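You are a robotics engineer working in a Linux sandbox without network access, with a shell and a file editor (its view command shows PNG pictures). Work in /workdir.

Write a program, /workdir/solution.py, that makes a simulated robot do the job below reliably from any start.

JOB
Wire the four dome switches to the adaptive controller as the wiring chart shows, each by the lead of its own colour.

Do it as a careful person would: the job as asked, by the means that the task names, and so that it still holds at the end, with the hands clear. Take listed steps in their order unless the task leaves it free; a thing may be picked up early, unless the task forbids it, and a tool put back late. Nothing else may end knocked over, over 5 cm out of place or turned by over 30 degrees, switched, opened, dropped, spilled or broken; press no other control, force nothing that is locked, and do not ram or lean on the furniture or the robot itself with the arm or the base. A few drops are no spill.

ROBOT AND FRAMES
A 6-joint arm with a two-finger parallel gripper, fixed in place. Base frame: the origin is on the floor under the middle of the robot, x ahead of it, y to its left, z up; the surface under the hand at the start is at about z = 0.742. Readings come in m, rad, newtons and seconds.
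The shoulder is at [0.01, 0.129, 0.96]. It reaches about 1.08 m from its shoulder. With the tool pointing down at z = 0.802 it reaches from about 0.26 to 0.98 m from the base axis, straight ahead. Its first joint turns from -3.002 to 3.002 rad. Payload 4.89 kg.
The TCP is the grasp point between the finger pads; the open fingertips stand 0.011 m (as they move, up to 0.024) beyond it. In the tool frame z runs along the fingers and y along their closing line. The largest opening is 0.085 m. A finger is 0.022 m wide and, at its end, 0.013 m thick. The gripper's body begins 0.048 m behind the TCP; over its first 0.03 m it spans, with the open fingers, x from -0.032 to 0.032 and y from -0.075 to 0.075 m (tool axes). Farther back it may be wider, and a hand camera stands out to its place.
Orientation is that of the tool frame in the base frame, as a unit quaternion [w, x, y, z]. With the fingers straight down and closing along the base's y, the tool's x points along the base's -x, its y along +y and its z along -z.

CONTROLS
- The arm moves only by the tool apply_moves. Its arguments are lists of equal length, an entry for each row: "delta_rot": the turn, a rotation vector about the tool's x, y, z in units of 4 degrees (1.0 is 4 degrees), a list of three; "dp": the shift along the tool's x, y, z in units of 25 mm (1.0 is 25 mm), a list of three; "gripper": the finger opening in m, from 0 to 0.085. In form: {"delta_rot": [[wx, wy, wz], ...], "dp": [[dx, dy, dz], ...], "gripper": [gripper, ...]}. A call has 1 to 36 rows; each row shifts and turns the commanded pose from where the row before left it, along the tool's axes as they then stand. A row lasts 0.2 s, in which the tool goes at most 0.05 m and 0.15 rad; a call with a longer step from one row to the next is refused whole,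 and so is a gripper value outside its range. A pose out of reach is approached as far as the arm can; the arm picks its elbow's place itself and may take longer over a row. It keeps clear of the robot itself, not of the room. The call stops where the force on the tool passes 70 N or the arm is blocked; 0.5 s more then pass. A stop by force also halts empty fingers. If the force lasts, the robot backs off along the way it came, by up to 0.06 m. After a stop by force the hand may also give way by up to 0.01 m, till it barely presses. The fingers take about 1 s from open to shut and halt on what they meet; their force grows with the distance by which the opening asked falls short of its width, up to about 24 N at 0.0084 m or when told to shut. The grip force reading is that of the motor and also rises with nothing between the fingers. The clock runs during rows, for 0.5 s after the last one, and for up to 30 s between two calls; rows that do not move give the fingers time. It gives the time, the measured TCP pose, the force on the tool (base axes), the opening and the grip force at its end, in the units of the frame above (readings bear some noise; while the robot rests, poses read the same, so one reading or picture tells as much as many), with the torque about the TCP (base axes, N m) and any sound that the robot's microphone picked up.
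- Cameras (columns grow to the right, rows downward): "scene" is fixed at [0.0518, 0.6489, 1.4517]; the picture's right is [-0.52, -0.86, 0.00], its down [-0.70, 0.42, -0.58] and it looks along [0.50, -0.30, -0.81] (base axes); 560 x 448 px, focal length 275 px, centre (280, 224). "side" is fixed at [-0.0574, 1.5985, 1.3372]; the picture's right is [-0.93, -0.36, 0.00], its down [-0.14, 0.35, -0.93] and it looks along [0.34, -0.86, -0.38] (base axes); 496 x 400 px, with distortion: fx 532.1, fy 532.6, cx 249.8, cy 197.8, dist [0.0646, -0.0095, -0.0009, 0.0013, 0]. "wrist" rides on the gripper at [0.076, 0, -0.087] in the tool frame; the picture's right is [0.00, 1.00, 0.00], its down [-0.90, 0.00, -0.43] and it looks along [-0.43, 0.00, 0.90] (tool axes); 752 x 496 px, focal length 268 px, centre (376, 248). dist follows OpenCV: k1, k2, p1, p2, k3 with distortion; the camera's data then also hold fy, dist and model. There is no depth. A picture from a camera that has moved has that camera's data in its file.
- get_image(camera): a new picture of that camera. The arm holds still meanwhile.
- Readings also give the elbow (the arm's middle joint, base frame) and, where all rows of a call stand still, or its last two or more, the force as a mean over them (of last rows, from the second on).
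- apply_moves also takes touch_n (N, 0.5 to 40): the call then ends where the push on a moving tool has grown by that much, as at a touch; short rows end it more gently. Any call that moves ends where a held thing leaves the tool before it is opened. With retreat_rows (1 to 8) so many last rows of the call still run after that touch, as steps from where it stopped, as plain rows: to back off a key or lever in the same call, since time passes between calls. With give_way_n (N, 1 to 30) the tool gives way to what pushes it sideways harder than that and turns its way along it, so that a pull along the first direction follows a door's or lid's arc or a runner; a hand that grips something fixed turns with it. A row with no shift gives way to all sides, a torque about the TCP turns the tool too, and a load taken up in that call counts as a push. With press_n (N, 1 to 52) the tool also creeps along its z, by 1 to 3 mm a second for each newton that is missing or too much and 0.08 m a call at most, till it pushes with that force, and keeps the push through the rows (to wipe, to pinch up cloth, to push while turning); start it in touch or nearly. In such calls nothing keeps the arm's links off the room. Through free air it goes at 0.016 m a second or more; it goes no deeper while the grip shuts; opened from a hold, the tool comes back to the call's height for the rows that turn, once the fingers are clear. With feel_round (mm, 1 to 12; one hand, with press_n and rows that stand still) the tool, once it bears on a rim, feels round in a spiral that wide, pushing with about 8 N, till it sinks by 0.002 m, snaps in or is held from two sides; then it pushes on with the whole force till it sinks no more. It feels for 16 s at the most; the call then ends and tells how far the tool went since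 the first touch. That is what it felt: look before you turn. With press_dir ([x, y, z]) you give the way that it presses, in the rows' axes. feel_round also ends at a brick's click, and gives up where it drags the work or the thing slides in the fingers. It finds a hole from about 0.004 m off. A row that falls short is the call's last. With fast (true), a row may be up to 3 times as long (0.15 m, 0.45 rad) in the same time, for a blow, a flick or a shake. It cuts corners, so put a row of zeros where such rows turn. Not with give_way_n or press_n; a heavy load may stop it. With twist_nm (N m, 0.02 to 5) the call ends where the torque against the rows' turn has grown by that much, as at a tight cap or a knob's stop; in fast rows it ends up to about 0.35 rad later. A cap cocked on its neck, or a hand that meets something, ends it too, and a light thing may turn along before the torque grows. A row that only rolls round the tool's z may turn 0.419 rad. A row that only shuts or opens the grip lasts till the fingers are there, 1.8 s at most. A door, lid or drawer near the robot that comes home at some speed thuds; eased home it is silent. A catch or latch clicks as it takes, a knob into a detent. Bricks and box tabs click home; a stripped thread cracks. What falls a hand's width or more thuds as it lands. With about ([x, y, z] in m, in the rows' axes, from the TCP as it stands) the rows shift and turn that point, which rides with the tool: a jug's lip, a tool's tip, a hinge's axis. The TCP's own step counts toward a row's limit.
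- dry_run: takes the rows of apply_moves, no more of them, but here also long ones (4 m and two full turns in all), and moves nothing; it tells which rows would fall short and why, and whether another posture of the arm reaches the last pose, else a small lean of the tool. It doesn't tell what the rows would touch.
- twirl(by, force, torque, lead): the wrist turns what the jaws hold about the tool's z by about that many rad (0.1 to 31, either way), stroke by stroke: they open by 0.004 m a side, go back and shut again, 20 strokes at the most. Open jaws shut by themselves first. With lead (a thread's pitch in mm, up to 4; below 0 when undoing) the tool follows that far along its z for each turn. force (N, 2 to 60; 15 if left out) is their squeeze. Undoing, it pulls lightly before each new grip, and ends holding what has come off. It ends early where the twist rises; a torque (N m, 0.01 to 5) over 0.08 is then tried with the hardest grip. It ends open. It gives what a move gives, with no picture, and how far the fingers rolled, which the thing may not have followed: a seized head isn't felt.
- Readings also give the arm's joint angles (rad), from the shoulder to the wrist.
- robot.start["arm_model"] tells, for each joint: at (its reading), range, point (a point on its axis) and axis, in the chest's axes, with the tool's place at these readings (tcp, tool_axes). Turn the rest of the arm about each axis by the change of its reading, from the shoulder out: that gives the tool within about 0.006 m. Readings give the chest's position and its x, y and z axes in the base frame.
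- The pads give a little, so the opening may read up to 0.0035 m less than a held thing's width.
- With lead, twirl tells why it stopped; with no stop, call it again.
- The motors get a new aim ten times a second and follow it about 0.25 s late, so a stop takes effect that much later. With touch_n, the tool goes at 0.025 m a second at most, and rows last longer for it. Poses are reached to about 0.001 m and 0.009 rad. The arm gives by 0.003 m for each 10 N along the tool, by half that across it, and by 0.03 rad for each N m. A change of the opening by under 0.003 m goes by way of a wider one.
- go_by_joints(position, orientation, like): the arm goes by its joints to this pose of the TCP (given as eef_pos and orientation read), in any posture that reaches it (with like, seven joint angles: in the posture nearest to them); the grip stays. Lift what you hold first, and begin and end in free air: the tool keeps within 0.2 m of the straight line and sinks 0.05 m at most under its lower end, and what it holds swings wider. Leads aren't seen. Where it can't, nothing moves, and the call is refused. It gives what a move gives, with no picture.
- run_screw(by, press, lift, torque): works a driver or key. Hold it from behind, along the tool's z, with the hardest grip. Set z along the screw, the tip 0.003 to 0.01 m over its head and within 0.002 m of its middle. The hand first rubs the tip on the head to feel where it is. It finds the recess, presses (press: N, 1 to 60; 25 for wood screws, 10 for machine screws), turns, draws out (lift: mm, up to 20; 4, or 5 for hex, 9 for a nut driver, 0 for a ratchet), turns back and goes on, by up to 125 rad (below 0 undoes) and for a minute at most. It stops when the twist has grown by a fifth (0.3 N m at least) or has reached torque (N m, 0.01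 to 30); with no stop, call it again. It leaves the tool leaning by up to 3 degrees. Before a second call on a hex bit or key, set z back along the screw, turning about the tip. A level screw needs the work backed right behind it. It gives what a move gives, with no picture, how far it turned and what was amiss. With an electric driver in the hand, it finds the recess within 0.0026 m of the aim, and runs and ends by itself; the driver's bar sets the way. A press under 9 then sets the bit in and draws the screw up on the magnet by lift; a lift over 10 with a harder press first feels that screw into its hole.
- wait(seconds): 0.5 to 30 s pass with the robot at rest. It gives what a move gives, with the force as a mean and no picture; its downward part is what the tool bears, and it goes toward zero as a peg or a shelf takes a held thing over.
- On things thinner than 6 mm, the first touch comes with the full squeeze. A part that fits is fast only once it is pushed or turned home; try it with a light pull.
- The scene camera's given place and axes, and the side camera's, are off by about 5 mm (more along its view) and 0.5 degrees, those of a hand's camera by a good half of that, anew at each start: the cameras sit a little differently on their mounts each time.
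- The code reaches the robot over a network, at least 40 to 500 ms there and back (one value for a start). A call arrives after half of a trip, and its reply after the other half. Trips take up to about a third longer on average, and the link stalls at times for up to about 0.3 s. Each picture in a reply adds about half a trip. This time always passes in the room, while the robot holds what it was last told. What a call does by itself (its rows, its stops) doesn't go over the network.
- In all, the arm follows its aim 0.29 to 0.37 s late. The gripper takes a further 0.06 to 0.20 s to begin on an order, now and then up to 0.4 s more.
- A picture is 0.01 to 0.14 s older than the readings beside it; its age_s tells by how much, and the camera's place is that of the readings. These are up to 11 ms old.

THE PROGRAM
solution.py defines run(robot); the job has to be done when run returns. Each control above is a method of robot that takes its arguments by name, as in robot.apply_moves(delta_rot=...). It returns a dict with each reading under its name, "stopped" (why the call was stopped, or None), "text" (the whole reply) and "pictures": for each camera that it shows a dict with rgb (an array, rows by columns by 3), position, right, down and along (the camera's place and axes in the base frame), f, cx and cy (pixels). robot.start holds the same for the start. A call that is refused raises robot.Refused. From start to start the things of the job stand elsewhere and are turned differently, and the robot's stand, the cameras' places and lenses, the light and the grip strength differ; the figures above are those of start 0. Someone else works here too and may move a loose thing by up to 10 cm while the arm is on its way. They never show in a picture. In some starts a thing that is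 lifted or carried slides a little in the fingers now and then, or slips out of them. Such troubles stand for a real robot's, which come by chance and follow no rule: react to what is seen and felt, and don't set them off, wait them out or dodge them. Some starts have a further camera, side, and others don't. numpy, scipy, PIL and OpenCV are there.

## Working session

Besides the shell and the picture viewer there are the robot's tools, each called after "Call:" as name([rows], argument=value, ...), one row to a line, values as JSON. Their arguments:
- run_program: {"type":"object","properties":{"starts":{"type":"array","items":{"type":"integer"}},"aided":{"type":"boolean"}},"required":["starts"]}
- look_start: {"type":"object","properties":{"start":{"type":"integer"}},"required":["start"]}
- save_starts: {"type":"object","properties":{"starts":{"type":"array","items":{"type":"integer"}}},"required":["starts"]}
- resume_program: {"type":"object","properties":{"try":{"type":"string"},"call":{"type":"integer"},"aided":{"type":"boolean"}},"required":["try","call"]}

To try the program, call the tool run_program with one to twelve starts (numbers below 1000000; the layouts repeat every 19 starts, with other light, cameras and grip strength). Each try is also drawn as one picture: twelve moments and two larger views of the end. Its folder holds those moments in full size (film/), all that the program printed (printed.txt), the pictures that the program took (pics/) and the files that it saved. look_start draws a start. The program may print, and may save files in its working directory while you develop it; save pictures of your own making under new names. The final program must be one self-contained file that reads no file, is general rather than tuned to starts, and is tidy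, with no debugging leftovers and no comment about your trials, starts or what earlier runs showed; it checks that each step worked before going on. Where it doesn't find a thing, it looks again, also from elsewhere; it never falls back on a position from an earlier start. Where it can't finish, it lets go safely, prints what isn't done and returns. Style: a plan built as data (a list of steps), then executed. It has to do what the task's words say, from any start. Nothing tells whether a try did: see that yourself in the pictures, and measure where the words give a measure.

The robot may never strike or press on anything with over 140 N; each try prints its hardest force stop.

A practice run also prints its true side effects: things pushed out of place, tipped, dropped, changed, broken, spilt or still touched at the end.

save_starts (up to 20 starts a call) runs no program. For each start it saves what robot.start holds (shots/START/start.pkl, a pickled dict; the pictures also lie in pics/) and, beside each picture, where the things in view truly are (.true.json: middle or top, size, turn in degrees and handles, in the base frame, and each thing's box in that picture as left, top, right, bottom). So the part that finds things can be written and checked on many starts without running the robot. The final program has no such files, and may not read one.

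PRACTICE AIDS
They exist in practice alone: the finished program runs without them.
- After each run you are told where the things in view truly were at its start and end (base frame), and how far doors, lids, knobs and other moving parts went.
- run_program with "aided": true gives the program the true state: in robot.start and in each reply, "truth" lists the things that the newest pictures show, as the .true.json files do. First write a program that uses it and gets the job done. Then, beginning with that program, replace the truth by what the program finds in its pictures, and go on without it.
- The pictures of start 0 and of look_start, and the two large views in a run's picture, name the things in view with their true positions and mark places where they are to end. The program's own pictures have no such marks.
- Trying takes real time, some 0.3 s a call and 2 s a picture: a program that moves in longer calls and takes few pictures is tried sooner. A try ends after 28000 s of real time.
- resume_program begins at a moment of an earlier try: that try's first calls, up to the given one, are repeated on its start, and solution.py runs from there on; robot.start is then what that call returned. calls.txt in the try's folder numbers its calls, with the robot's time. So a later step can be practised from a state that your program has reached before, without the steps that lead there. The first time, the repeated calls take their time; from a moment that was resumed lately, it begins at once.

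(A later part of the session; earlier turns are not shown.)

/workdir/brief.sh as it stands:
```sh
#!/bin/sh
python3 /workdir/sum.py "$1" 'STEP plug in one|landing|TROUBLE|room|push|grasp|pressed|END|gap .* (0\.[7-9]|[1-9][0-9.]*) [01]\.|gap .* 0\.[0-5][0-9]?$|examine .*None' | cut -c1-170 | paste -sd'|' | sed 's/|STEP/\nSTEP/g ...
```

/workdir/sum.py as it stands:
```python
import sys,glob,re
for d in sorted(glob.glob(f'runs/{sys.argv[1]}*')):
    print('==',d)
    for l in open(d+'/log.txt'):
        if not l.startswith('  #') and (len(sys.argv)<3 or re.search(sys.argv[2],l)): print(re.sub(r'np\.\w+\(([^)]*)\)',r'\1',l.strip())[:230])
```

```bash
cd /workdir && cat src/55_grasp.py src/70_plan.py dev.py
```

```text
# ---------------------------------------------------------------- taking hold

@dataclass
class Sight:
    """A close look at a plug: its fit, and plans of the leads around it on the bench and above it."""
    plug: Plug
    low: BenchMap
    high: BenchMap

    @cached_property
    def layers(self):
        """For what lies, what stands and what is bulky: the plan of the other leads, and that of the plug's own."""
        colour = self.plug.colour
        return {"lying": (self.low.others(colour), self.low.shown[colour]),
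                "standing": (self.high.others(colour), self.high.shown[colour]),
                "bulky": (self.low.other_plugs(colour), np.zeros_like(self.low.shown[colour]))}

    def clutter(self, kind, point, yaw, opening, slide=0):
        """The area (mm²) of other leads under and between the fingers, and of the plug's own lead under them."""
        reach = round(1000 * (opening / 2 + FINGER_THICKNESS)) + 1
        offsets = spots(range(min(slide, 0) - 12, max(slide, 0) + 13), range(-reach, reach + 1))
        others, own = (self.low.probe(image, self.low.cell(point), yaw, offsets)[0] > 0.5 for image in self.layers[kind])
        return np.count_nonzero(others | own & (np.abs(offsets[:, 1]) > 10))


@dataclass
class Grasp:
    """The hand comes down at the entry, slides to the pose and shuts there. Way is the length of lead up to the plug."""
    pose: Pose
    entry: Pose
    opening: float
    way: float
    cost: float


@dataclass
class Hold:
    """Where a plug sits in the hand: its middle in the tool's axes, and its pitch against the tool's."""
    colour: str
    offset: np.ndarray
    tilt: float

    def plug(self, pose):
        return Plug(self.colour, pose.place + pose.axes @ self.offset, pose.yaw, pose.pitch + self.tilt, pose.roll)

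    def pose(self, tip, yaw, roll=0.0):
        """The hand's pose that holds the plug level with its tip here."""
        hand = Pose(np.zeros(3), yaw, -self.tilt, roll)
        return hand.shifted(tip - self.plug(hand).tip)


def hand_points(opening):
    """Points on the undersides of the fingertips, the fingers' links and the gripper's body, in the tool's axes."""
    half = opening / 2
    levels = ((PAD_HALF, half + FINGER_THICKNESS, FINGER_TIP), (PAD_HALF, half + 0.038, -0.008),
              (0.0195, half + 0.038, -0.014), (0.0195, 0.075, -0.033), (0.032, 0.075, -0.048))
    return np.array([(a, b, z) for x, y, z in levels for a in np.linspace(-x, x, 5) for b in np.linspace(-y, y, 17)])


def hand_fits(pose, opening, row, taken):
    """Whether the hand is in reach and clear of the boxes, the plugs in the taken jacks and the things beside the work."""
    points = pose.place + hand_points(opening) @ pose.axes.T
    before, along, height = row.before(points), row.along(points), points[:, 2] - BENCH_Z
    blocks = KEEP_OUT + tuple((0.045, JACK_PLACES[jack] - 0.01, JACK_PLACES[jack] + 0.01, 0.042) for jack in taken)
    return in_reach(pose) and not any(((before < front) & (along > first) & (along < last) & (height < top)).any()
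                                      for front, first, last, top in blocks)


def pinch_pose(point, yaw, pitch, gap):
    """The pose with the pads on both sides of a point and their lowest corners this far above the bench."""
    hand = Pose(np.zeros(3), usable_yaw(yaw, point), pitch)
    tips = np.append(point[:2], BENCH_Z + gap + PAD_HALF * abs(np.sin(pitch)))
    return hand.shifted(tips - FINGER_TIP * hand.axes[:, 2])


def grasps_at(sight, point, yaw, way, fits, entries=(0,)):
    """The grasps at a point of a lead for which the hand has room."""
    plug, on_body = sight.plug, abs(way) < BODY_HALF
    outward = np.sign(np.cos(yaw - arm_bearing(point)[0]))
    for opening, entry in product((0.024, 0.019) if on_body else (0.018,), entries):
        start = point + 0.001 * entry * heading(yaw)
        lying, bulky = (sight.clutter(kind, point, yaw, opening, entry) for kind in ("lying", "bulky"))
        gap = max(0.0048 if lying > 8 else 0.001, plug.middle[2] - BENCH_Z - 0.005) if on_body else 0.0005
        for pitch in outward * np.array([0.0, 0.1, 0.2, 0.3]):
            poses = [pinch_pose(p, yaw, pitch, gap) for p in (point, start)]
            if all(fits(pose, opening) for pose in poses):
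                clutter = sight.clutter("standing", start, yaw, opening) + bulky + (0.2 * min(lying, 20) if on_body else lying)
                unease = 2 * np.sqrt(abs(entry)) + 200 * (abs(way - 0.003) + 0.024 - opening) + 5 * abs(pitch)
                yield Grasp(*poses, opening, way, clutter + unease)
                break


def body_grasps(sight, fits):
    """Grasps from which the plug can be pushed into a jack. An entry off the body pushes a crossing cable aside."""
    plug = sight.plug
    return [grasp for way in (0.0, 0.003, 0.008)
            for grasp in grasps_at(sight, plug.middle - way * heading(plug.yaw), plug.yaw, way, fits, range(-36, 37, 12))]


def handle_grasps(sight, fits):
    """Grasps on the pin, the neck or the cable, which serve to carry the plug to a free place."""
    plug = sight.plug
    handles = [(plug.middle - way * heading(plug.yaw), plug.yaw, way) for way in (-0.026, 0.026)] + sight.low.cable(plug)
    return [grasp for handle in handles for grasp in grasps_at(sight, *handle, fits)]


def hook_pose(sight, row, fits):
    """Where the shut fingers, leaning back, can come down between the boxes and a plug or its cable; or None."""
    plug = sight.plug
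    spine = [(plug.middle - way * heading(plug.yaw), PLUG_HALF + 0.001 if abs(way) <= BODY_HALF else 0.003, way)
             for way in (-0.026, -0.02, -0.013, -0.006, 0.0, 0.006, 0.013, 0.02)]
    spine += [(point, 0.002, way) for point, _, way in sight.low.cable(plug)]
    hand = Pose(np.zeros(3), usable_yaw(row.yaw + np.pi, plug.middle), -HOOK_PITCH)
    corner = hand.axes @ [-PAD_HALF, 0.0, FINGER_TIP]
    for spare in (0.007, 0.003, 0.0):
        for point, _, _ in sorted(spine, key=lambda part: abs(part[2] - 0.007))[:9 if spare else None]:
            along = row.along(point)
            gap = min(row.before(p) - radius for p, radius, _ in spine if abs(row.along(p) - along) < FINGER_THICKNESS + 0.002)
            pose = hand.shifted(row.at(gap - spare, along, 0.0015) - corner)
            if fits(pose, 0.0):
                return pose
    return None


# ---------------------------------------------------------------- the plan

@dataclass
class Step:
    """One thing to do. The steps after a vital one cannot do without it."""
    name: str
    action: object
    vital: bool = False


def looking_plan(job):
    return [Step("find the row of switches", job.locate_row, vital=True),
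            Step("measure the jacks", job.measure_jacks, vital=True),
            Step("read the wiring chart", job.read_chart, vital=True),
            Step("find the tape on the bench", job.locate_tapes, vital=True),
            Step("find the leads", job.order_leads, vital=True)]


def wiring_plan(job):
    """Plugs in every end that is not yet in, and then looks all the jacks over from left to right."""
    ends = sorted(((colour, jack) for colour in COLOURS for jack in job.wiring[colour]), key=lambda end: -JACK_PLACES[end[1]])
    return ([Step(f"plug in {what} of the {colour} lead", partial(job.plug_in, colour, count))
             for colour in job.order for count, what in ((1, "one end"), (2, "both ends"))]
            + [Step(f"seat the {colour} plug in {'its switch' if jack < len(SWITCH_PLACES) else 'the controller'}",
                    partial(job.secure, colour, jack)) for colour, jack in ends])


def execute(job, plan):
    """Carries out the steps in turn and returns the names of those that are not done."""
    undone = []
    for number, step in enumerate(plan):
        try:
            log("STEP", step.name)
            step.action()
        except (Trouble, job.robot.Refused) as trouble:
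            print(f"could not {step.name}: {trouble}")
            job.let_go()
            if step.vital:
                return undone + [later.name for later in plan[number:]]
            undone.append(step.name)
    return undone


def run(robot):
    job = Job(robot)
    undone = execute(job, looking_plan(job)) and execute(job, looking_plan(job))
    if undone:
        undone.append("wire the switches")
    else:
        for _ in range(3):
            undone = execute(job, wiring_plan(job))
            if len(job.checked) == 2 * len(COLOURS):
                undone = []
                break
    undone += execute(job, [Step("draw the hand clear", job.withdraw)])
    print("not done: " + "; ".join(undone) if undone else "all four switches are wired as the chart shows")


import pickle as _pk, time as _tm
_LOG = open("log.txt", "w")
def log(*a):
    print(*a, file=_LOG, flush=True)
class _Spy:
    def __init__(s, robot):
        s.r, s.start, s.Refused, s.n, s.job, s.truth = robot, robot.start, robot.Refused, 0, None, None
    def __getattr__(s, k):
        return getattr(s.r, k)
    def apply_moves(s, **kw):
        r = s.r.apply_moves(**kw); s.n += 1
        g = {k: v for k, v in kw.items() if k not in ("dp", "delta_rot", "gripper")}
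        log(f"  #{s.n} t={r['clock']} rows={len(kw['dp'])} {g or ''} p={r['eef_pos']} F={r.get('mean force') or r['wrist_force']} w={r['gripper_width']}",
            (r["stopped"] or "")[:90], [l for l in r["text"].splitlines() if l.startswith("heard")] or "")
        return r
    def get_image(s, **kw):
        r = s.r.get_image(**kw); s.n += 1; s.truth = r.get("truth")
        P = dict(r["pictures"][kw["camera"]]); j = s.job
        P.update(truth=s.truth, mount=j.mount, gain=j.gain, pose=(j.arm.pose.place, j.arm.pose.angles), width=j.arm.width,
                 row=None if j.row is None else (j.row.foot, j.row.yaw, j.row.order), tapes=getattr(j, "tapes", None))
        _pk.dump(P, open(f"p{s.n:03d}.pkl", "wb"))
        log(f"  #{s.n} picture")
        return r
_init = Job.__init__
def _spy_init(self, robot):
    spy = _Spy(robot); spy.job = self; _init(self, spy)
Job.__init__ = _spy_init
_wd = Job.withdraw
def _withdraw(self):
    self.look_from(*LEAD_VIEWS[0]); log("END", self.seated); _wd(self)
Job.withdraw = _withdraw
```

```bash
cd /workdir && cat src/60_job.py
```

```text
# ---------------------------------------------------------------- the job

# Hand poses before the row: (before, along, height, yaw, pitch).
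JACK_VIEWS = ((0.055, 0.0, 0.12, 0.0, 0.3), (0.03, 0.0, 0.085, 0.0, 0.85), (0.06, -0.11, 0.08, 0.7, 0.4),
              (0.07, -0.11, 0.06, -0.5, 0.6), (0.03, -0.155, 0.085, 0.0, 0.0), (0.06, 0.10, 0.08, -0.7, 0.4),
              (0.07, 0.11, 0.06, 0.5, 0.6), (0.03, 0.155, 0.085, 0.0, 0.25))
CHART_VIEWS = ((0.02, 0.0, 0.26, 0.0, 1.0), (0.02, -0.08, 0.30, 0.0, 0.9), (0.02, 0.08, 0.22, 0.0, 1.1))
LEAD_VIEWS = ((0.058, 0.02, 0.257, 0.0, -0.25), (0.06, -0.13, 0.23, 0.0, -0.2), (0.06, 0.15, 0.23, 0.0, -0.1))
PUSH_OFFSETS = ((0.0, 0.0), (0.0022, 0.0), (-0.0022, 0.0), (0.0044, 0.0), (0.0, 0.002), (0.0, -0.002), (-0.0044, 0.0))
CLEAN_GRASP, SEATED_GAP = 20, 0.0007


class Job:
    """What is known of the bench, and the steps of the plan."""

    def __init__(self, robot):
        self.robot, self.arm = robot, Arm(robot)
        self.mount, self.gain = np.zeros(6), 1.0
        self.row = self.jacks = self.tapes = self.face_view = self.wiring = self.overview = self.obstacles = None
        self.order, self.seated, self.checked, self.landings = COLOURS, {}, set(), {colour: [] for colour in COLOURS}

    def look(self, camera="wrist"):
        picture = self.robot.get_image(camera=camera)["pictures"][camera]
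        view = View(picture, self.mount, self.gain) if camera == "wrist" else View(picture)
        if self.tapes is not None:
            view.shown, view.hidden = lead_masks(view, self.row, self.tapes)
        return view

    def look_from(self, before, along, height, yaw, pitch):
        pose = Pose(self.row.at(before, along, height), self.row.yaw + yaw, pitch)
        while not in_reach(pose):
            pose = pose.shifted(-0.01 * heading(arm_bearing(pose.place)[0]))
        self.arm.travel(pose, opening=0.085)
        return self.look()

    def locate_row(self):
        pictures = self.robot.start["pictures"]
        self.row = find_row(View(pictures["wrist"])) or find_row(View(pictures["scene"]))
        for bearing in (0.9, 0.5, 0.0, -0.6):
            if self.row is None:
                self.arm.travel(Pose(0.6 * heading(bearing) + (BENCH_Z + 0.36) * UP, 0.0, 0.2))
                self.row = find_row(self.look()) or find_row(self.look("scene"))
        if self.row is None:
            raise Trouble("the row of switches is not in view")
        for before, height, pitch in ((0.03, 0.26, 0.1), (0.06, 0.32, 0.3), (0.02, 0.20, 0.3)):
            view = self.look_from(before, 0.0, height, 0.0, pitch)
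            bench = lattice(self.row.at(0.01, 0.2, 0.0), -self.row.left, -self.row.inward, 80, 25, 0.005)
            seen = np.median(view.sample(np.float32(view.picture["rgb"]), bench), axis=(0, 1))
            self.gain = BENCH_TINT * seen.max() / np.maximum(seen, 1.0)
            row = find_row(View(view.picture, gain=self.gain))
            if row is not None:
                self.row = row
                return
        raise Trouble("the hand camera does not show the four domes")

    def measure_jacks(self):
        views, sightings, radius = [], [], 0.012
        self.jacks = np.array([self.row.jack(place) for place in JACK_PLACES])
        for stand in JACK_VIEWS:
            views.append(self.look_from(*stand))
            for jack, place in enumerate(JACK_PLACES):
                pixel = spot_jack(views[-1], self.row, self.jacks[jack], place in CONTROLLER_PLACES, radius)
                if pixel is not None:
                    sightings.append((views[-1], jack, pixel))
            if len(sightings) >= 5:
                self.mount, self.row, self.jacks, error = fit_jacks(views, sightings, self.row)
                radius = 0.006
        self.face_view = views[1]
        counts = np.bincount([jack for _, jack, _ in sightings], minlength=len(JACK_PLACES))
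        log("jacks", counts, round(error, 2), np.round(self.mount, 4), np.round(self.row.foot, 4), round(self.row.yaw, 4))
        if counts.min() < 2 or error > 0.6:
            raise Trouble("the jacks could not be measured")

    def read_chart(self):
        for stand in CHART_VIEWS:
            match = match_words(chart_words(self.look_from(*stand), self.row), jack_labels(self.face_view, self.row))
            if match is not None:
                self.wiring = {colour: (self.row.order.index(colour), len(SWITCH_PLACES) + match[colour]) for colour in COLOURS}
                return
        raise Trouble("the wiring chart could not be read")

    def locate_tapes(self):
        self.tapes = find_tapes(self.look_from(*LEAD_VIEWS[0]), self.row)

    def fits(self, pose, opening):
        return hand_fits(pose, opening, self.row, self.seated)

    def seated_plug(self, colour, jack):
        return Plug(colour, self.jacks[jack] - BODY_HALF * self.row.inward, self.row.yaw)

    def jacks_with(self, colour):
        return [jack for jack in self.seated if self.seated[jack] == colour]

    def map_bench(self, view):
        self.overview = BenchMap([view], self.row, self.row.at(0.15, 0.0, 0.0), (0.18, 0.40), [PLUG_HALF])
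        self.obstacles = {colour: cv2.GaussianBlur(self.overview.others(colour) + 3 * self.overview.other_plugs(colour), (0, 0), 18)
                          for colour in COLOURS}

    def loose_plugs(self, view, plan, colour):
        """What looks like plugs of a colour on a view's plan, without those in their jacks and the things beside the work."""
        fast = [view.project(self.seated_plug(colour, jack).middle) for jack in self.jacks_with(colour)]
        return [plug for plug in plan.plugs(colour)
                if all(np.linalg.norm(view.project(plug.middle) - pixel) > 16 for pixel in fast)
                and abs(self.row.along(plug.middle)) < (0.335 if self.row.before(plug.middle) > 0.035 else 0.295)]

    def survey(self, colours, first=0):
        """The loose plugs of these colours; where one is missing, from further viewpoints."""
        def clear(plugs):
            return sum(plug.score > 0.55 for plug in plugs)

        best = {colour: [] for colour in colours}
        for stand in np.roll(LEAD_VIEWS, -first, axis=0):
            view = self.look_from(*stand)
            self.map_bench(view)
            for colour in colours:
                found = self.loose_plugs(view, self.overview, colour)[:3]
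                best[colour] = max(best[colour], found, key=lambda plugs: (clear(plugs), len(plugs)))
            if all(clear(best[colour]) + len(self.jacks_with(colour)) >= 2 for colour in colours):
                break
        log("survey", {c: [(round(self.row.before(p.middle) * 1e3), round(self.row.along(p.middle) * 1e3), round(p.yaw, 1), round(p.score, 2)) for p in best[c]] for c in best})
        return best

    def crowding(self, colour, point):
        """How awkward a place is for a plug, by the other leads around it, the wired loops and the edges of the work area."""
        before, along = self.row.before(point), self.row.along(point)
        loops = [sorted(JACK_PLACES[jack] for jack in self.wiring[other]) for other in COLOURS if len(self.jacks_with(other)) == 2]
        covered = max((min(0.205 - before, along - first + 0.06, last + 0.06 - along) for first, last in loops), default=0.0)
        beyond = max(0.085 - before, 0.0) + max(abs(along) - 0.27, 0.0)
        others = self.overview.probe(self.obstacles[colour], self.overview.cell(point), 0.0, spots([0], [0]))[0, 0]
        return 4 * others + 10 * (max(covered, 0.0) + beyond)

    def examine(self, plug):
        """Looks at a plug from beside and from behind, and follows it if it has been moved. None if it is not there."""
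        for _ in range(3):
            yaw = usable_yaw(plug.yaw, plug.middle)
            across = yaw - np.pi / 2 * (1 if yaw > self.row.yaw else -1)
            views = []
            for turn in (across, yaw):
                self.arm.travel(leaned(Pose(plug.middle, turn).at_height(TRAVEL_Z + 0.005)), opening=0.085)
                views.append(self.look())
            fitted = max(self.plug_fits(views, plug), key=lambda other: other.score, default=None)
            log("examine", self.robot.n, plug.colour, fitted and (fitted.middle.round(4), np.round([fitted.yaw, fitted.pitch, fitted.roll, fitted.score], 2)))
            if fitted is None:
                return None
            moved = np.linalg.norm((fitted.middle - plug.middle)[:2]) > 0.02 or abs(wrap(fitted.yaw - plug.yaw)) > 0.6
            plug = fitted
            if not moved and plug.score > 0.7 and abs(plug.pitch) < 0.6:
                low, high = (BenchMap(views, self.row, plug.middle, (0.12, 0.12), heights)
                             for heights in ((0.002, 0.005), np.arange(0.012, 0.06, 0.004)))
                return Sight(plug, low, high)
        return None

    def plug_fits(self, views, guess):
        """Fits of the plug nearest to the guess, taken to lie ever higher above the bench until one matches."""
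        for height in (PLUG_HALF, 0.016, 0.026, 0.036):
            found = self.loose_plugs(views[1], BenchMap(views[1:], self.row, guess.middle, (0.16, 0.16), [height]), guess.colour)
            if found:
                near = min(found, key=lambda other: np.linalg.norm(other.middle - guess.middle) + 0.05 * (1 - other.score))
                fitted = fit_loose(views, replace(near, middle=np.append(near.middle[:2], BENCH_Z + height)))
                yield fitted
                if fitted.score > 0.8:
                    return

    def take(self, grasp):
        """Comes down over a plug or cable and shuts the fingers on it."""
        arm, on_body = self.arm, abs(grasp.way) < BODY_HALF
        self.checked.clear()
        arm.travel(grasp.entry.at_height(max(arm.aim.place[2], TRAVEL_Z)), opening=grasp.opening)
        arm.settle(grasp.entry.shifted(0.025 * UP), within=0.0008, tries=1)
        pose = grasp.pose
        if arm.move(grasp.entry, step=0.004, touch_n=3):
            short = arm.pose.place[2] - pose.place[2]
            if short > (0.005 if on_body else 0.0015):
                raise Trouble("the fingers came down on something")
            pose = pose.shifted(max(short + 0.001, 0.0) * UP)
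        if arm.move(pose, step=0.004, touch_n=4):
            raise Trouble("the fingers were held up beside the plug")
        arm.grip(0.0)
        if on_body and arm.width > 0.0135:
            arm.grip(grasp.opening)
            arm.move(pose.at_height(max(pose.place[2], BENCH_Z + FINGER_TIP + 0.005)))
            arm.grip(0.0)
        flat, on_edge = (0.011 if on_body else 0.0005) < arm.width < 0.0135, 0.0162 < arm.width < 0.0178
        if not (flat or on_body and on_edge):
            raise Trouble(f"the fingers shut to {1000 * arm.width:.1f} mm, which is not the lead")

    def let_go(self):
        """Opens the fingers a little and draws them up."""
        arm = self.arm
        if arm.aim.place[2] < TRAVEL_Z - 0.001:
            if arm.opening < 0.018:
                arm.grip(0.018)
            arm.move(arm.aim.at_height(TRAVEL_Z), step=0.012, rest=0)

    def lay_down(self, pose):
        """Sets what the fingers hold on the bench at this pose and leaves it."""
        above = [place.at_height(max(place.place[2], TRAVEL_Z)) for place in (self.arm.aim, pose)]
        self.arm.move(*above, pose.shifted(0.025 * UP), step=0.02)
        self.arm.move(pose.shifted(0.001 * UP), step=0.004, touch_n=3)
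        self.let_go()

    def free_place(self, colour, origin):
        """A clear place for a plug, a little way from the origin and within its cable's reach."""
        def cost(point):
            taut = sum(max(np.linalg.norm(point - self.jacks[jack]) - 0.3, 0.0) for jack in self.jacks_with(colour))
            detour = abs(np.linalg.norm(point - origin) - 0.09)
            return self.crowding(colour, point) + 10 * taut + 4 * detour + (not in_reach(Pose(1.04 * point, 0.0)))

        return min((self.row.at(*place, PLUG_HALF) for place in spots(np.arange(0.1, 0.21, 0.02), np.arange(-0.24, 0.25, 0.02))), key=cost)

    def landing(self, colour):
        """The jack to plug in first and where the other plug is to lie meanwhile, toward the second jack and beyond it."""
        options = []
        for first, second in permutations(self.wiring[colour]):
            side = np.sign(JACK_PLACES[second] - JACK_PLACES[first])
            for before, aside in spots(np.arange(0.10, 0.211, 0.01), np.arange(0.24, 0.321, 0.01)):
                place = self.row.at(before, JACK_PLACES[first] + side * aside, PLUG_HALF)
                if np.hypot(before, aside) < 0.345 and abs(self.row.along(place)) < 0.245:
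                    cost = self.crowding(colour, place) + 0.5 * self.crowding(colour, place + 0.03 * side * self.row.left)
                    used = sum(np.linalg.norm(place - other) < 0.05 for other in self.landings[colour])
                    options.append((cost + used + abs(before - 0.15) - aside, first, place))
        _, jack, place = min(options, key=lambda option: option[0])
        self.landings[colour].append(place)
        log("landing", jack, round(self.row.before(place), 3), round(self.row.along(place), 3), round(_, 2))
        return jack, place

    def move_aside(self, plug, grasp):
        """Carries a plug, by whatever part of its lead the grasp takes, to a free place."""
        self.take(grasp)
        place = self.free_place(plug.colour, plug.middle)
        goal = leaned(grasp.pose.shifted((place - plug.middle) * [1, 1, 0]))
        beyond = goal.shifted(0.6 * max(grasp.way - 0.03, 0.0) * heading(goal.yaw))
        height = max(TRAVEL_Z, BENCH_Z + 0.05 + grasp.way)
        snagged = self.arm.move(*(leaned(pose.at_height(height)) for pose in (grasp.pose, beyond)), touch_n=3)
        self.lay_down(grasp.pose if snagged else goal)

    def sweep_out(self, hook):
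        """Pushes a plug away from the boxes with the shut fingers."""
        arm = self.arm
        arm.travel(hook.at_height(TRAVEL_Z), opening=0.0)
        arm.settle(hook.shifted(0.02 * UP))
        if arm.move(hook, step=0.003, touch_n=3):
            arm.move(arm.aim.shifted(0.0007 * UP))
        way = max(0.105 - self.row.before(hook.place), 0.04)
        arm.move(arm.aim.shifted(-way * self.row.inward), step=0.005, touch_n=6)
        arm.move(arm.aim.shifted(0.008 * self.row.inward + 0.008 * UP), arm.aim.at_height(TRAVEL_Z), step=0.02, rest=0)

    def take_seated(self, colour, jack, gap):
        """Takes hold of a plug that stands this far out of its jack."""
        middle = self.seated_plug(colour, jack).middle - (gap + 0.004) * self.row.inward
        hand = Pose(np.zeros(3), self.row.yaw, 0.1, self.roll_at(jack))
        pose = hand.shifted(middle - (FINGER_TIP - 0.005) * hand.axes[:, 2])
        self.take(Grasp(pose, pose, 0.018, 0.004, 0.0))

    def start_over(self, colour, jack):
        """Draws a plug out again and lays it down, so that the lead can be drawn free by that end."""
        self.take_seated(colour, jack, 0.0)
        del self.seated[jack]
        self.arm.move(self.arm.aim.shifted(-0.025 * self.row.inward), step=0.003)
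        self.lay_down(leaned(pinch_pose(self.free_place(colour, self.jacks[jack]), self.row.yaw, 0.0, 0.002)))

    def make_room(self, colour, sights, goes):
        """Brings one of a lead's plugs, none of which can be taken as it lies, to where it can. Goes counts the earlier ones."""
        options = [(CLEAN_GRASP + 10 * (not goes), partial(self.start_over, colour, jack)) for jack in self.jacks_with(colour)]
        for sight in sights:
            grasps = sorted(body_grasps(sight, self.fits), key=lambda grasp: grasp.cost)
            hook = None if grasps or self.row.before(sight.plug.middle) > 0.08 else hook_pose(sight, self.row, self.fits)
            if hook is not None:
                options += 2 * [(CLEAN_GRASP, partial(self.sweep_out, hook))]
            options += [(grasp.cost, partial(self.move_aside, sight.plug, grasp))
                        for grasp in sorted(handle_grasps(sight, self.fits) + grasps[:1], key=lambda grasp: grasp.cost)[:4:3]]
        options.sort(key=lambda option: option[0])
        log("room", goes, [(round(c), f.func.__name__, round(getattr(f.args[-1], "way", 0), 3)) for c, f in options])
        if not options:
            raise Trouble(f"no loose {colour} plug is in view where the hand has room")
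        likely = [action for cost, action in options if cost < options[0][0] + 40]
        likely[goes % len(likely)]()

    def pick_up(self, plug, grasp):
        """Takes a plug by its body and lifts it off the bench."""
        self.take(grasp)
        pose = self.arm.pose
        self.arm.carry(grasp.entry.at_height(pose.place[2] + 0.002), grasp.entry.at_height(pose.place[2] + 0.014), step=0.006)
        return Hold(plug.colour, pose.axes.T @ (plug.middle - pose.place) * [1, 0, 1], plug.pitch - pose.pitch)

    def pay_out(self, colour):
        """Draws the lead up till it hangs free, then trails it out along the bench. Returns the jack for the held plug."""
        def hanging(before, along, yaw, height=HANGING_HEIGHT):
            return leaned(Pose(row.at(before, along, height), yaw))

        arm, row, start = self.arm, self.row, self.arm.aim
        along = np.clip(row.along(start.place), -0.2, 0.2)
        arm.carry(leaned(start.at_height(TRAVEL_Z)), hanging(0.21, along, start.yaw, 0.13), hanging(0.21, along, start.yaw), touch_n=3)
        arm.carry(hanging(0.2, 0.0, row.yaw), step=0.016)
        self.map_bench(self.look())
        jack, place = self.landing(colour)
        before, along = row.before(place), row.along(place)
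        way = np.sign(JACK_PLACES[jack] - along)
        yaw = row.yaw + way * np.pi / 2
        arm.carry(hanging(0.2, along + 0.02 * way, yaw), hanging(before, along + 0.02 * way, yaw), rest=5)
        arm.carry(hanging(before, along + 0.03 * way, yaw, 0.395), hanging(before, along + 0.14 * way, yaw, 0.32),
                  hanging(before, along + (LEAD_SPAN - 0.015) * way, yaw, 0.1), rest=0)
        return jack

    def roll_at(self, jack):
        """The least sideways lean with which the hand reaches a jack from above."""
        hand = Pose(self.jacks[jack], self.row.yaw).at_height(TRAVEL_Z)
        outward = np.sign(np.sin(arm_bearing(hand.place)[0] - hand.yaw))
        return next((roll for roll in outward * np.arange(0.0, 0.5, 0.05) if in_reach(replace(hand, roll=roll))), 0.5 * outward)

    def in_hand(self, hold):
        """The hold as the picture now shows it."""
        view, pose = self.look(), self.arm.pose
        for side in (1, -1):
            pad = np.array(list(product((-0.03, PAD_HALF), (side * 0.0035, side * 0.02), (0.012, FINGER_TIP))))
            hide(view, hold.colour, pose.place + pad @ pose.axes.T)
        guess = hold.plug(pose)
        plug = fit_sliding([view], guess, 0.001)
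        ahead, left, _ = (plug.middle - guess.middle) @ guess.axes
        log("in hand", self.robot.n, round(ahead * 1e3, 1), round(left * 1e3, 1), round(plug.score, 2), self.arm.width, (hold.offset * 1e3).round(1), round(hold.tilt, 2))
        if plug.score < 0.5 or hold.offset[0] - ahead > 0.003:
            raise Trouble(f"the {hold.colour} plug has shifted in the fingers")
        return replace(hold, offset=hold.offset + [-ahead, np.clip(left, -0.001, 0.001), 0.0])

    def push_in(self, hold, jack):
        """Carries the held plug before its jack and pushes it home; where the pin meets the face, tries higher and lower."""
        arm, row, aim = self.arm, self.row, self.jacks[jack] + 0.0005 * UP
        roll = self.roll_at(jack)
        ready = hold.pose(aim - 0.016 * row.inward, row.yaw, roll)
        arm.carry(leaned(arm.aim.at_height(max(arm.aim.place[2], TRAVEL_Z))), ready.shifted(-0.03 * row.inward).at_height(TRAVEL_Z),
                  ready, touch_n=3)
        hold = self.in_hand(hold)
        for up, aside in PUSH_OFFSETS:
            front = hold.pose(aim + up * UP + aside * row.left, row.yaw, roll)
            arm.settle(front.shifted(-0.004 * row.inward))
            arm.heard.clear()
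            for force in (14, 22):
                arm.move(arm.aim.shifted((0.022 - (arm.aim.place - front.place) @ row.inward) * row.inward), step=0.002, touch_n=force)
                depth = (arm.pose.place - front.place) @ row.inward
                log("push", up, aside, force, round(depth * 1e3, 1), arm.heard)
                if arm.heard or depth < 0.004:
                    break
            if arm.heard or depth > 0.009:
                return
            arm.carry(arm.aim.shifted(-(depth + 0.004) * row.inward), step=0.004)
        raise Trouble(f"the {hold.colour} plug did not go into its jack")

    def gap_at(self, colour, jack):
        """How far a plug stands out of a jack, or None if no view shows one there."""
        home = self.seated_plug(colour, jack)
        for yaw in (0.0, 0.7, -0.7):
            self.arm.travel(leaned(Pose(home.middle, self.row.yaw + yaw).at_height(TRAVEL_Z)), opening=0.085)
            view = self.look()
            hide(view, colour, home.place(MIRRORED_SHAPE), but=home.place(BODY_SHAPE))
            for out in (0.0, 0.009):
                plug = fit_sliding([view], replace(home, middle=home.middle - out * self.row.inward), 0.0003)
                gap = (home.middle - plug.middle) @ self.row.inward
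                log("gap", self.robot.n, colour, jack, round(gap * 1e3, 1), round(plug.score, 2))
                if plug.score > 0.6 and gap < PIN_TIP - BODY_HALF:
                    return gap
        return None

    def press_home(self, colour, jack, gap):
        """Takes a plug that stands out of its jack and pushes it in."""
        self.take_seated(colour, jack, gap)
        self.arm.move(self.arm.aim.shifted((gap + 0.008) * self.row.inward), step=0.002, touch_n=20)
        log("pressed", self.arm.heard)
        self.let_go()

    def secure(self, colour, jack):
        """Makes sure that the jack holds its plug all the way in. One that stands out is pressed home."""
        for limit in (SEATED_GAP, SEATED_GAP, 2 * SEATED_GAP, None):
            gap = self.gap_at(colour, jack)
            if gap is None:
                self.seated.pop(jack, None)
                raise Trouble(f"no {colour} plug shows in the jack")
            self.seated[jack] = colour
            if limit is None:
                raise Trouble(f"the {colour} plug stands {1000 * gap:.1f} mm out of its jack")
            if gap < limit:
                self.checked.add(jack)
                return
            self.press_home(colour, jack, gap)

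    def choose_grasp(self, colour, goes):
        """Close looks at a lead's loose plugs, the likeliest first, until one has a clean grasp; and that grasp or None."""
        plugs, sights = self.survey([colour], goes // 2)[colour], []
        for plug in sorted(plugs, key=lambda plug: self.crowding(colour, plug.middle) - plug.score + 0.3 * self.row.along(plug.middle)):
            sight = self.examine(plug) if len(sights) + len(self.jacks_with(colour)) < 2 else None
            if sight is not None:
                sights.append(sight)
                grasp = min(body_grasps(sight, self.fits), key=lambda grasp: grasp.cost, default=None)
                log("grasp", grasp and (grasp.way, grasp.opening, round(grasp.cost, 1), round(grasp.pose.pitch, 2), round(grasp.pose.place[2], 4), round(np.linalg.norm(grasp.entry.place - grasp.pose.place), 3)))
                if grasp is not None and grasp.cost < CLEAN_GRASP:
                    return sights, grasp
        return sights, None

    def put_back(self, pose):
        """Leaves the hand empty and above the bench; a plug that it still holds is laid down at the pose."""
        if self.arm.holding and pose is not None:
            if self.row.before(self.arm.aim.place) < 0.04:
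                self.arm.move(self.arm.aim.shifted(-0.02 * self.row.inward), step=0.006)
            self.lay_down(pose)
        self.let_go()

    def plug_end(self, plug, grasp):
        """Picks up a plug and puts it into a jack of its lead."""
        hold = self.pick_up(plug, grasp)
        empty = [jack for jack in self.wiring[plug.colour] if jack not in self.seated]
        jack = self.pay_out(plug.colour) if len(empty) == 2 else empty[0]
        self.push_in(hold, jack)
        self.let_go()
        self.secure(plug.colour, jack)

    def plug_in(self, colour, ends):
        """Goes on until this many ends of a lead are in their jacks; after two failures in a row it first makes room."""
        failures = moves = 0
        for goes in range(12):
            if len(self.jacks_with(colour)) >= ends:
                return
            grasp = None
            try:
                sights, grasp = self.choose_grasp(colour, goes)
                if not sights and goes % 3 < 2:
                    raise Trouble(f"no loose {colour} plug is in view")
                if grasp is None or failures >= 2:
                    failures, moves = -1, moves + 1
                    self.make_room(colour, sights, moves - 1)
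                else:
                    self.plug_end(sights[-1].plug, grasp)
                failures = 0
            except Trouble as trouble:
                log("TROUBLE", trouble)
                print(f"{colour} lead: {trouble}")
                failures += 1
                self.put_back(grasp and grasp.pose)
        if len(self.jacks_with(colour)) < ends:
            raise Trouble("every go at it failed")

    def order_leads(self):
        """The leads nearest the boxes come first, so that the hanging loops cover few plugs."""
        plugs = self.survey(COLOURS)
        self.order = sorted(COLOURS, key=lambda colour: max((self.row.before(plug.middle) for plug in plugs[colour][:2]), default=1.0))

    def withdraw(self):
        self.let_go()
        self.arm.travel(leaned(self.arm.aim.at_height(max(self.arm.aim.place[2], BENCH_Z + 0.25))), opening=0.085)
```

```bash
cd /workdir && for s in 43 44 51 52; do ./brief.sh 018_start$s; echo; done
```

```text
== runs/018_start43
blue lead|g(0.0, -0.0, 0.7682, 0.0)|landing 5 0.15 -0.22 -0.22|P 13.4s|g(0.0, -0.0, 0.767, 0.0)|P 14.3s
yellow lead|g(0.0, -0.0, 0.767, 0.0)|TROUBLE the plug slipped from the fingers|g(0.0, -0.0, 0.7682, 0.0)|landing 0 0.12 -0.128 0.52|P 11.4s|gap 137 yellow 0 1.3 0.79|presseds|g(0.0, -0.0, 0.7679, 0.0)|P 13.6s
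red lead|g(0.5, 0.1, 0.7691, 0.0)|landing 1 0.15 -0.188 -0.31|P 9.0 []|push 0.0 0.0 22 12.9s|gap 202 red 1 1.2 0.84|presseds|g(0.0, -0.0, 0.767, 0.0)|P 15.0s
green lead|g(0.0, -0.0, 0.767, 0.0)|landing 6 0.15 -0.24 -0.23|P 13.1s|g(0.0, -0.0, 0.767, 0.0)|P 14.4s|END {5: 'blue', 2: 'blue', 0: 'yellow', 4: 'yellow', 1: 'red', 8: 'red', 6: 'green', 3: 'green'}

== runs/018_start44
blue lead|grasp None|grasp None|room 0 [(20, 'sweep_out', 0), (20, 'sweep_out', 0), (20, 'sweep_out', 0), (20, 'sweep_out', 0)]|grasp None|g(4.0, -0.0, 0.7708, 0.0)|landing 2 0.16 0.178 -0.28|P 13.7s|g(0.0, 0.0, 0.767, 0.0)|P 14.2s
red lead|g(0.5, 0.1, 0.768, 0.0)|landing 8 0.15 0.2 -0.25|P 14.3s|g(0.0, 0.0, 0.767, 0.0)|P 13.1s|gap 157 red 1 0.5 0.88
yellow lead|g(0.0, -0.0, 0.768, 0.0)|landing 0 0.21 -0.078 0.62|P 12.8s|grasp (0.008, 0.024, 1.6, -0.0, 0.768, 0.0)|P 3.6 []|push 0.0022 0.0 14 3.5 []|push -0.0022 0.0 14 17.4s
green lead|grasp (0.0, 0.024, 0.6, -0.0, 0.767, 0.0)|landing 6 0.15 -0.24 -0.24|P 0.2 []|push 0.0022 0.0 14 0.3 []|push -0.0022 0.0 14 0.6 []|push 0.0044 0.0 14 0.3 []|push 0.0 0.002 14 0.4 []|push 0.0 -0.002 14 0.2 []|push -0.0044 0.0 14 7.4 []|push -0.0044 0.0 22 7.4 []|TROUBLE the green plug did not go into its jack|g(9.8, -0.0, 0.767, 0.024)|landing 6 0.2 -0.24 -0.18|P 14.1s|g(0.0, -0.0, 0.7689, 0.0)|P 13.8s|gap 345 red 1 0.3 0.86|gap 357 green 3 0.2 0.87|END {2: 'blue', 5: 'blue', 8: 'red', 1: 'red', 0: 'yellow', 4: 'yellow', 6: 'green', 3: 'green'}

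== runs/018_start51
yellow lead|g(0.0, -0.0, 0.767, 0.0)|landing 0 0.1 -0.128 -0.1|P 14.1s|g(0.0, -0.0, 0.767, 0.0)|TROUBLE the fingers came down on something|g(0.0, -0.0, 0.767, 0.0)|TROUBLE the fingers came down on something|g(0.0, -0.0, 0.767, 0.0)|room 0 [(0, 'move_aside', 0.003), (16, 'move_aside', 0.077), (30, 'start_over', 0)]|TROUBLE the fingers came down on something|g(0.0, -0.0, 0.767, 0.0)|TROUBLE the fingers came down on something|g(0.0, -0.0, 0.767, 0.0)|P 14.1s
blue lead|g(0.0, -0.0, 0.767, 0.0)|landing 5 0.15 -0.24 -0.22|P 13.9s|g(0.0, -0.0, 0.767, 0.0)|P 14.0s
red lead|g(0.0, -0.0, 0.767, 0.0)|landing 1 0.15 -0.188 -0.31|P 14.2s|g(0.0, -0.0, 0.767, 0.0)|P 13.5s
green lead|g(0.0, -0.0, 0.767, 0.0)|landing 6 0.15 -0.24 -0.24|P 13.7s|g(0.0, -0.0, 0.767, 0.0)|P 13.5s|END {0: 'yellow', 4: 'yellow', 5: 'blue', 2: 'blue', 1: 'red', 8: 'red', 6: 'green', 3: 'green'}

== runs/018_start52
blue lead|grasp None|grasp None|room 0 [(20, 'sweep_out', 0), (20, 'sweep_out', 0), (20, 'sweep_out', 0), (20, 'sweep_out', 0)]|grasp None|g(4.0, -0.0, 0.7708, 0.0)|landing 2 0.1 0.168 -0.22|P 13.2s|g(0.0, 0.0, 0.7683, 0.0)|P 13.9s
yellow lead|g(0.0, -0.0, 0.767, 0.0)|landing 0 0.15 -0.118 1.13|P 13.7s|grasp (0.003, 0.019, 1.6, -0.0, 0.7682, 0.0)|P 11.3 []|push 0.0 0.0 22 13.0s
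red lead|g(0.0, -0.0, 0.767, 0.0)|landing 1 0.15 -0.188 -0.31|P 9.3 []|push 0.0 0.0 22 14.0s|gap 195 red 1 0.6 0.87|g(0.0, -0.0, 0.7679, 0.0)|P 13.4s
green lead|g(0.0, -0.0, 0.7685, 0.0)|landing 6 0.15 -0.24 -0.24|P 2.5 []|push 0.0022 0.0 14 12.8s|g(0.0, -0.0, 0.767, 0.0)|P 14.3s|gap 281 red 1 0.2 0.85|gap 283 yellow 4 0.1 0.97|END {2: 'blue', 5: 'blue', 0: 'yellow', 4: 'yellow', 1: 'red', 8: 'red', 6: 'green', 3: 'green'}
```

```bash
cd /workdir && grep -n -B12 -A4 "TROUBLE" runs/018_start51/log.txt | cut -c1-230 | head -120
```

```text
80-  #63 picture
81-survey {'yellow': [(108, -124, np.float64(-1.6), 0.88), (177, -331, np.float64(-0.3), 0.44), (215, -331, np.float64(-3.0), 0.41)]}
82-  #64 t=134.0 rows=8  p=[0.3683, 0.4999, 0.8447] F=[-0.13, -0.34, -0.04] w=0.0852  
83-  #65 picture
84-  #66 t=137.7 rows=14  p=[0.3679, 0.5016, 0.8412] F=[-0.1, 0.1, 0.01] w=0.0852  
85-  #67 picture
86-examine 67 yellow (array([0.367 , 0.5035, 0.748 ]), array([-1.52,  0.  ,  0.06,  0.98]))
87-grasp (0.003, 0.024, np.float64(0.0), np.float64(-0.0), np.float64(0.767), np.float64(0.0))
88-  #68 t=140.4 rows=3  p=[0.3671, 0.5071, 0.841] F=[-0.12, 0.12, -0.06] w=0.0244  
89-  #69 t=141.9 rows=4  p=[0.3684, 0.5071, 0.792] F=[0.5, 0.2, 0.0] w=0.0244  
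90-  #70 t=142.9 rows=2  p=[0.368, 0.5061, 0.792] F=[0.2, -0.3, -1.1] w=0.0244  
91-  #71 t=145.0 rows=8 {'touch_n': 3} p=[0.3657, 0.506, 0.7732] F=[-0.1, -0.1, 1.0] w=0.0244 stopped in row 7: the force on the tool changed by as much as was asked; the commanded pos 
92:TROUBLE the fingers came down on something
93-  #72 t=146.9 rows=6  p=[0.3659, 0.506, 0.8364] F=[0.4, 0.4, -0.5] w=0.0244  
94-  #73 t=150.6 rows=15  p=[0.4168, 0.6443, 0.9978] F=[-0.3, 0.23, 0.35] w=0.0852  
95-  #74 picture
96-survey {'yellow': [(108, -124, np.float64(-1.6), 0.87)]}
97-  #75 t=153.4 rows=8  p=[0.366, 0.4999, 0.8416] F=[0.35, 0.06, -0.43] w=0.0852  
98-  #76 picture
99-  #77 t=157.1 rows=14  p=[0.3672, 0.5009, 0.8419] F=[-0.37, 0.04, -0.07] w=0.0852  
100-  #78 picture
101-examine 78 yellow (array([0.3669, 0.5036, 0.748 ]), array([-1.52,  0.  ,  0.08,  0.98]))
102-grasp (0.003, 0.024, np.float64(0.0), np.float64(-0.0), np.float64(0.767), np.float64(0.0))
103-  #79 t=159.5 rows=3  p=[0.3666, 0.5069, 0.8419] F=[0.16, 0.1, 0.17] w=0.024  
104-  #80 t=161.0 rows=4  p=[0.3669, 0.5057, 0.7913] F=[0.4, 0.8, 1.1] w=0.024  
105-  #81 t=162.1 rows=2  p=[0.3675, 0.5065, 0.7923] F=[-1.5, 0.3, 0.3] w=0.024  
106-  #82 t=164.2 rows=8 {'touch_n': 3} p=[0.3663, 0.5076, 0.7732] F=[-0.1, 0.1, 1.2] w=0.024 stopped in row 7: the force on the tool changed by as much as was asked; the commanded pos 
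107:TROUBLE the fingers came down on something
108-  #83 t=166.1 rows=6  p=[0.367, 0.5076, 0.8374] F=[-0.4, -0.2, -0.1] w=0.024  
109-  #84 t=169.8 rows=15  p=[0.4161, 0.4949, 0.9714] F=[-0.42, -0.13, -0.02] w=0.0852  
110-  #85 picture
111-survey {'yellow': [(108, -122, np.float64(-1.6), 0.95)]}
112-  #86 t=172.1 rows=6  p=[0.3672, 0.5027, 0.8428] F=[0.01, 0.02, -0.65] w=0.0852  
113-  #87 picture
114-  #88 t=175.8 rows=14  p=[0.3675, 0.5036, 0.8409] F=[0.09, -0.01, 0.02] w=0.0852  
115-  #89 picture
116-examine 89 yellow (array([0.3669, 0.5038, 0.748 ]), array([-1.53,  0.  ,  0.07,  0.98]))
117-grasp (0.003, 0.024, np.float64(0.0), np.float64(-0.0), np.float64(0.767), np.float64(0.0))
118-room 0 [(0, 'move_aside', 0.003), (16, 'move_aside', np.float64(0.077)), (30, 'start_over', 0)]
119-  #90 t=178.5 rows=3  p=[0.367, 0.507, 0.841] F=[-0.04, 0.12, -0.16] w=0.0243  
120-  #91 t=180.0 rows=4  p=[0.3668, 0.5062, 0.7916] F=[0.6, -0.2, -0.8] w=0.0243  
121-  #92 t=182.2 rows=8 {'touch_n': 3} p=[0.3672, 0.5064, 0.7731] F=[-0.1, -0.3, 1.1] w=0.0243 stopped in row 7: the force on the tool changed by as much as was asked; the commanded pos 
122:TROUBLE the fingers came down on something
123-  #93 t=184.1 rows=6  p=[0.3671, 0.5072, 0.8364] F=[0.9, -0.2, -0.8] w=0.0243  
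124-  #94 t=187.8 rows=15  p=[0.4141, 0.4955, 0.9716] F=[-0.24, -0.42, 0.21] w=0.0848  
125-  #95 picture
126-survey {'yellow': [(108, -122, np.float64(-1.6), 0.93)]}
127-  #96 t=190.2 rows=6  p=[0.367, 0.5026, 0.8409] F=[0.06, 0.57, -0.04] w=0.0848  
128-  #97 picture
129-  #98 t=193.9 rows=14  p=[0.3671, 0.5038, 0.8411] F=[0.12, 0.05, -0.15] w=0.0848  
130-  #99 picture
131-examine 99 yellow (array([0.367 , 0.5035, 0.748 ]), array([-1.53,  0.  ,  0.08,  0.98]))
132-grasp (0.003, 0.024, np.float64(0.0), np.float64(-0.0), np.float64(0.767), np.float64(0.0))
133-  #100 t=196.3 rows=3  p=[0.3673, 0.5069, 0.8412] F=[-0.11, 0.06, -0.17] w=0.0242  
134-  #101 t=197.8 rows=4  p=[0.3672, 0.5066, 0.7911] F=[0.0, 0.8, -0.3] w=0.0242  
135-  #102 t=198.9 rows=2  p=[0.3673, 0.5063, 0.7924] F=[-0.8, -0.5, -0.3] w=0.0242  
136-  #103 t=200.9 rows=8 {'touch_n': 3} p=[0.3675, 0.5065, 0.7731] F=[0.1, 0.1, -0.3] w=0.0242 stopped in row 7: the force on the tool changed by as much as was asked; the commanded pos 
137:TROUBLE the fingers came down on something
138-  #104 t=202.8 rows=6  p=[0.3665, 0.5064, 0.8375] F=[0.0, -0.1, -0.3] w=0.0242  
139-  #105 t=206.3 rows=14  p=[0.4159, 0.7748, 0.9718] F=[-0.28, 0.18, 0.5] w=0.0851  
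140-  #106 picture
141-survey {'yellow': [(108, -124, np.float64(-1.6), 0.77)]}
```

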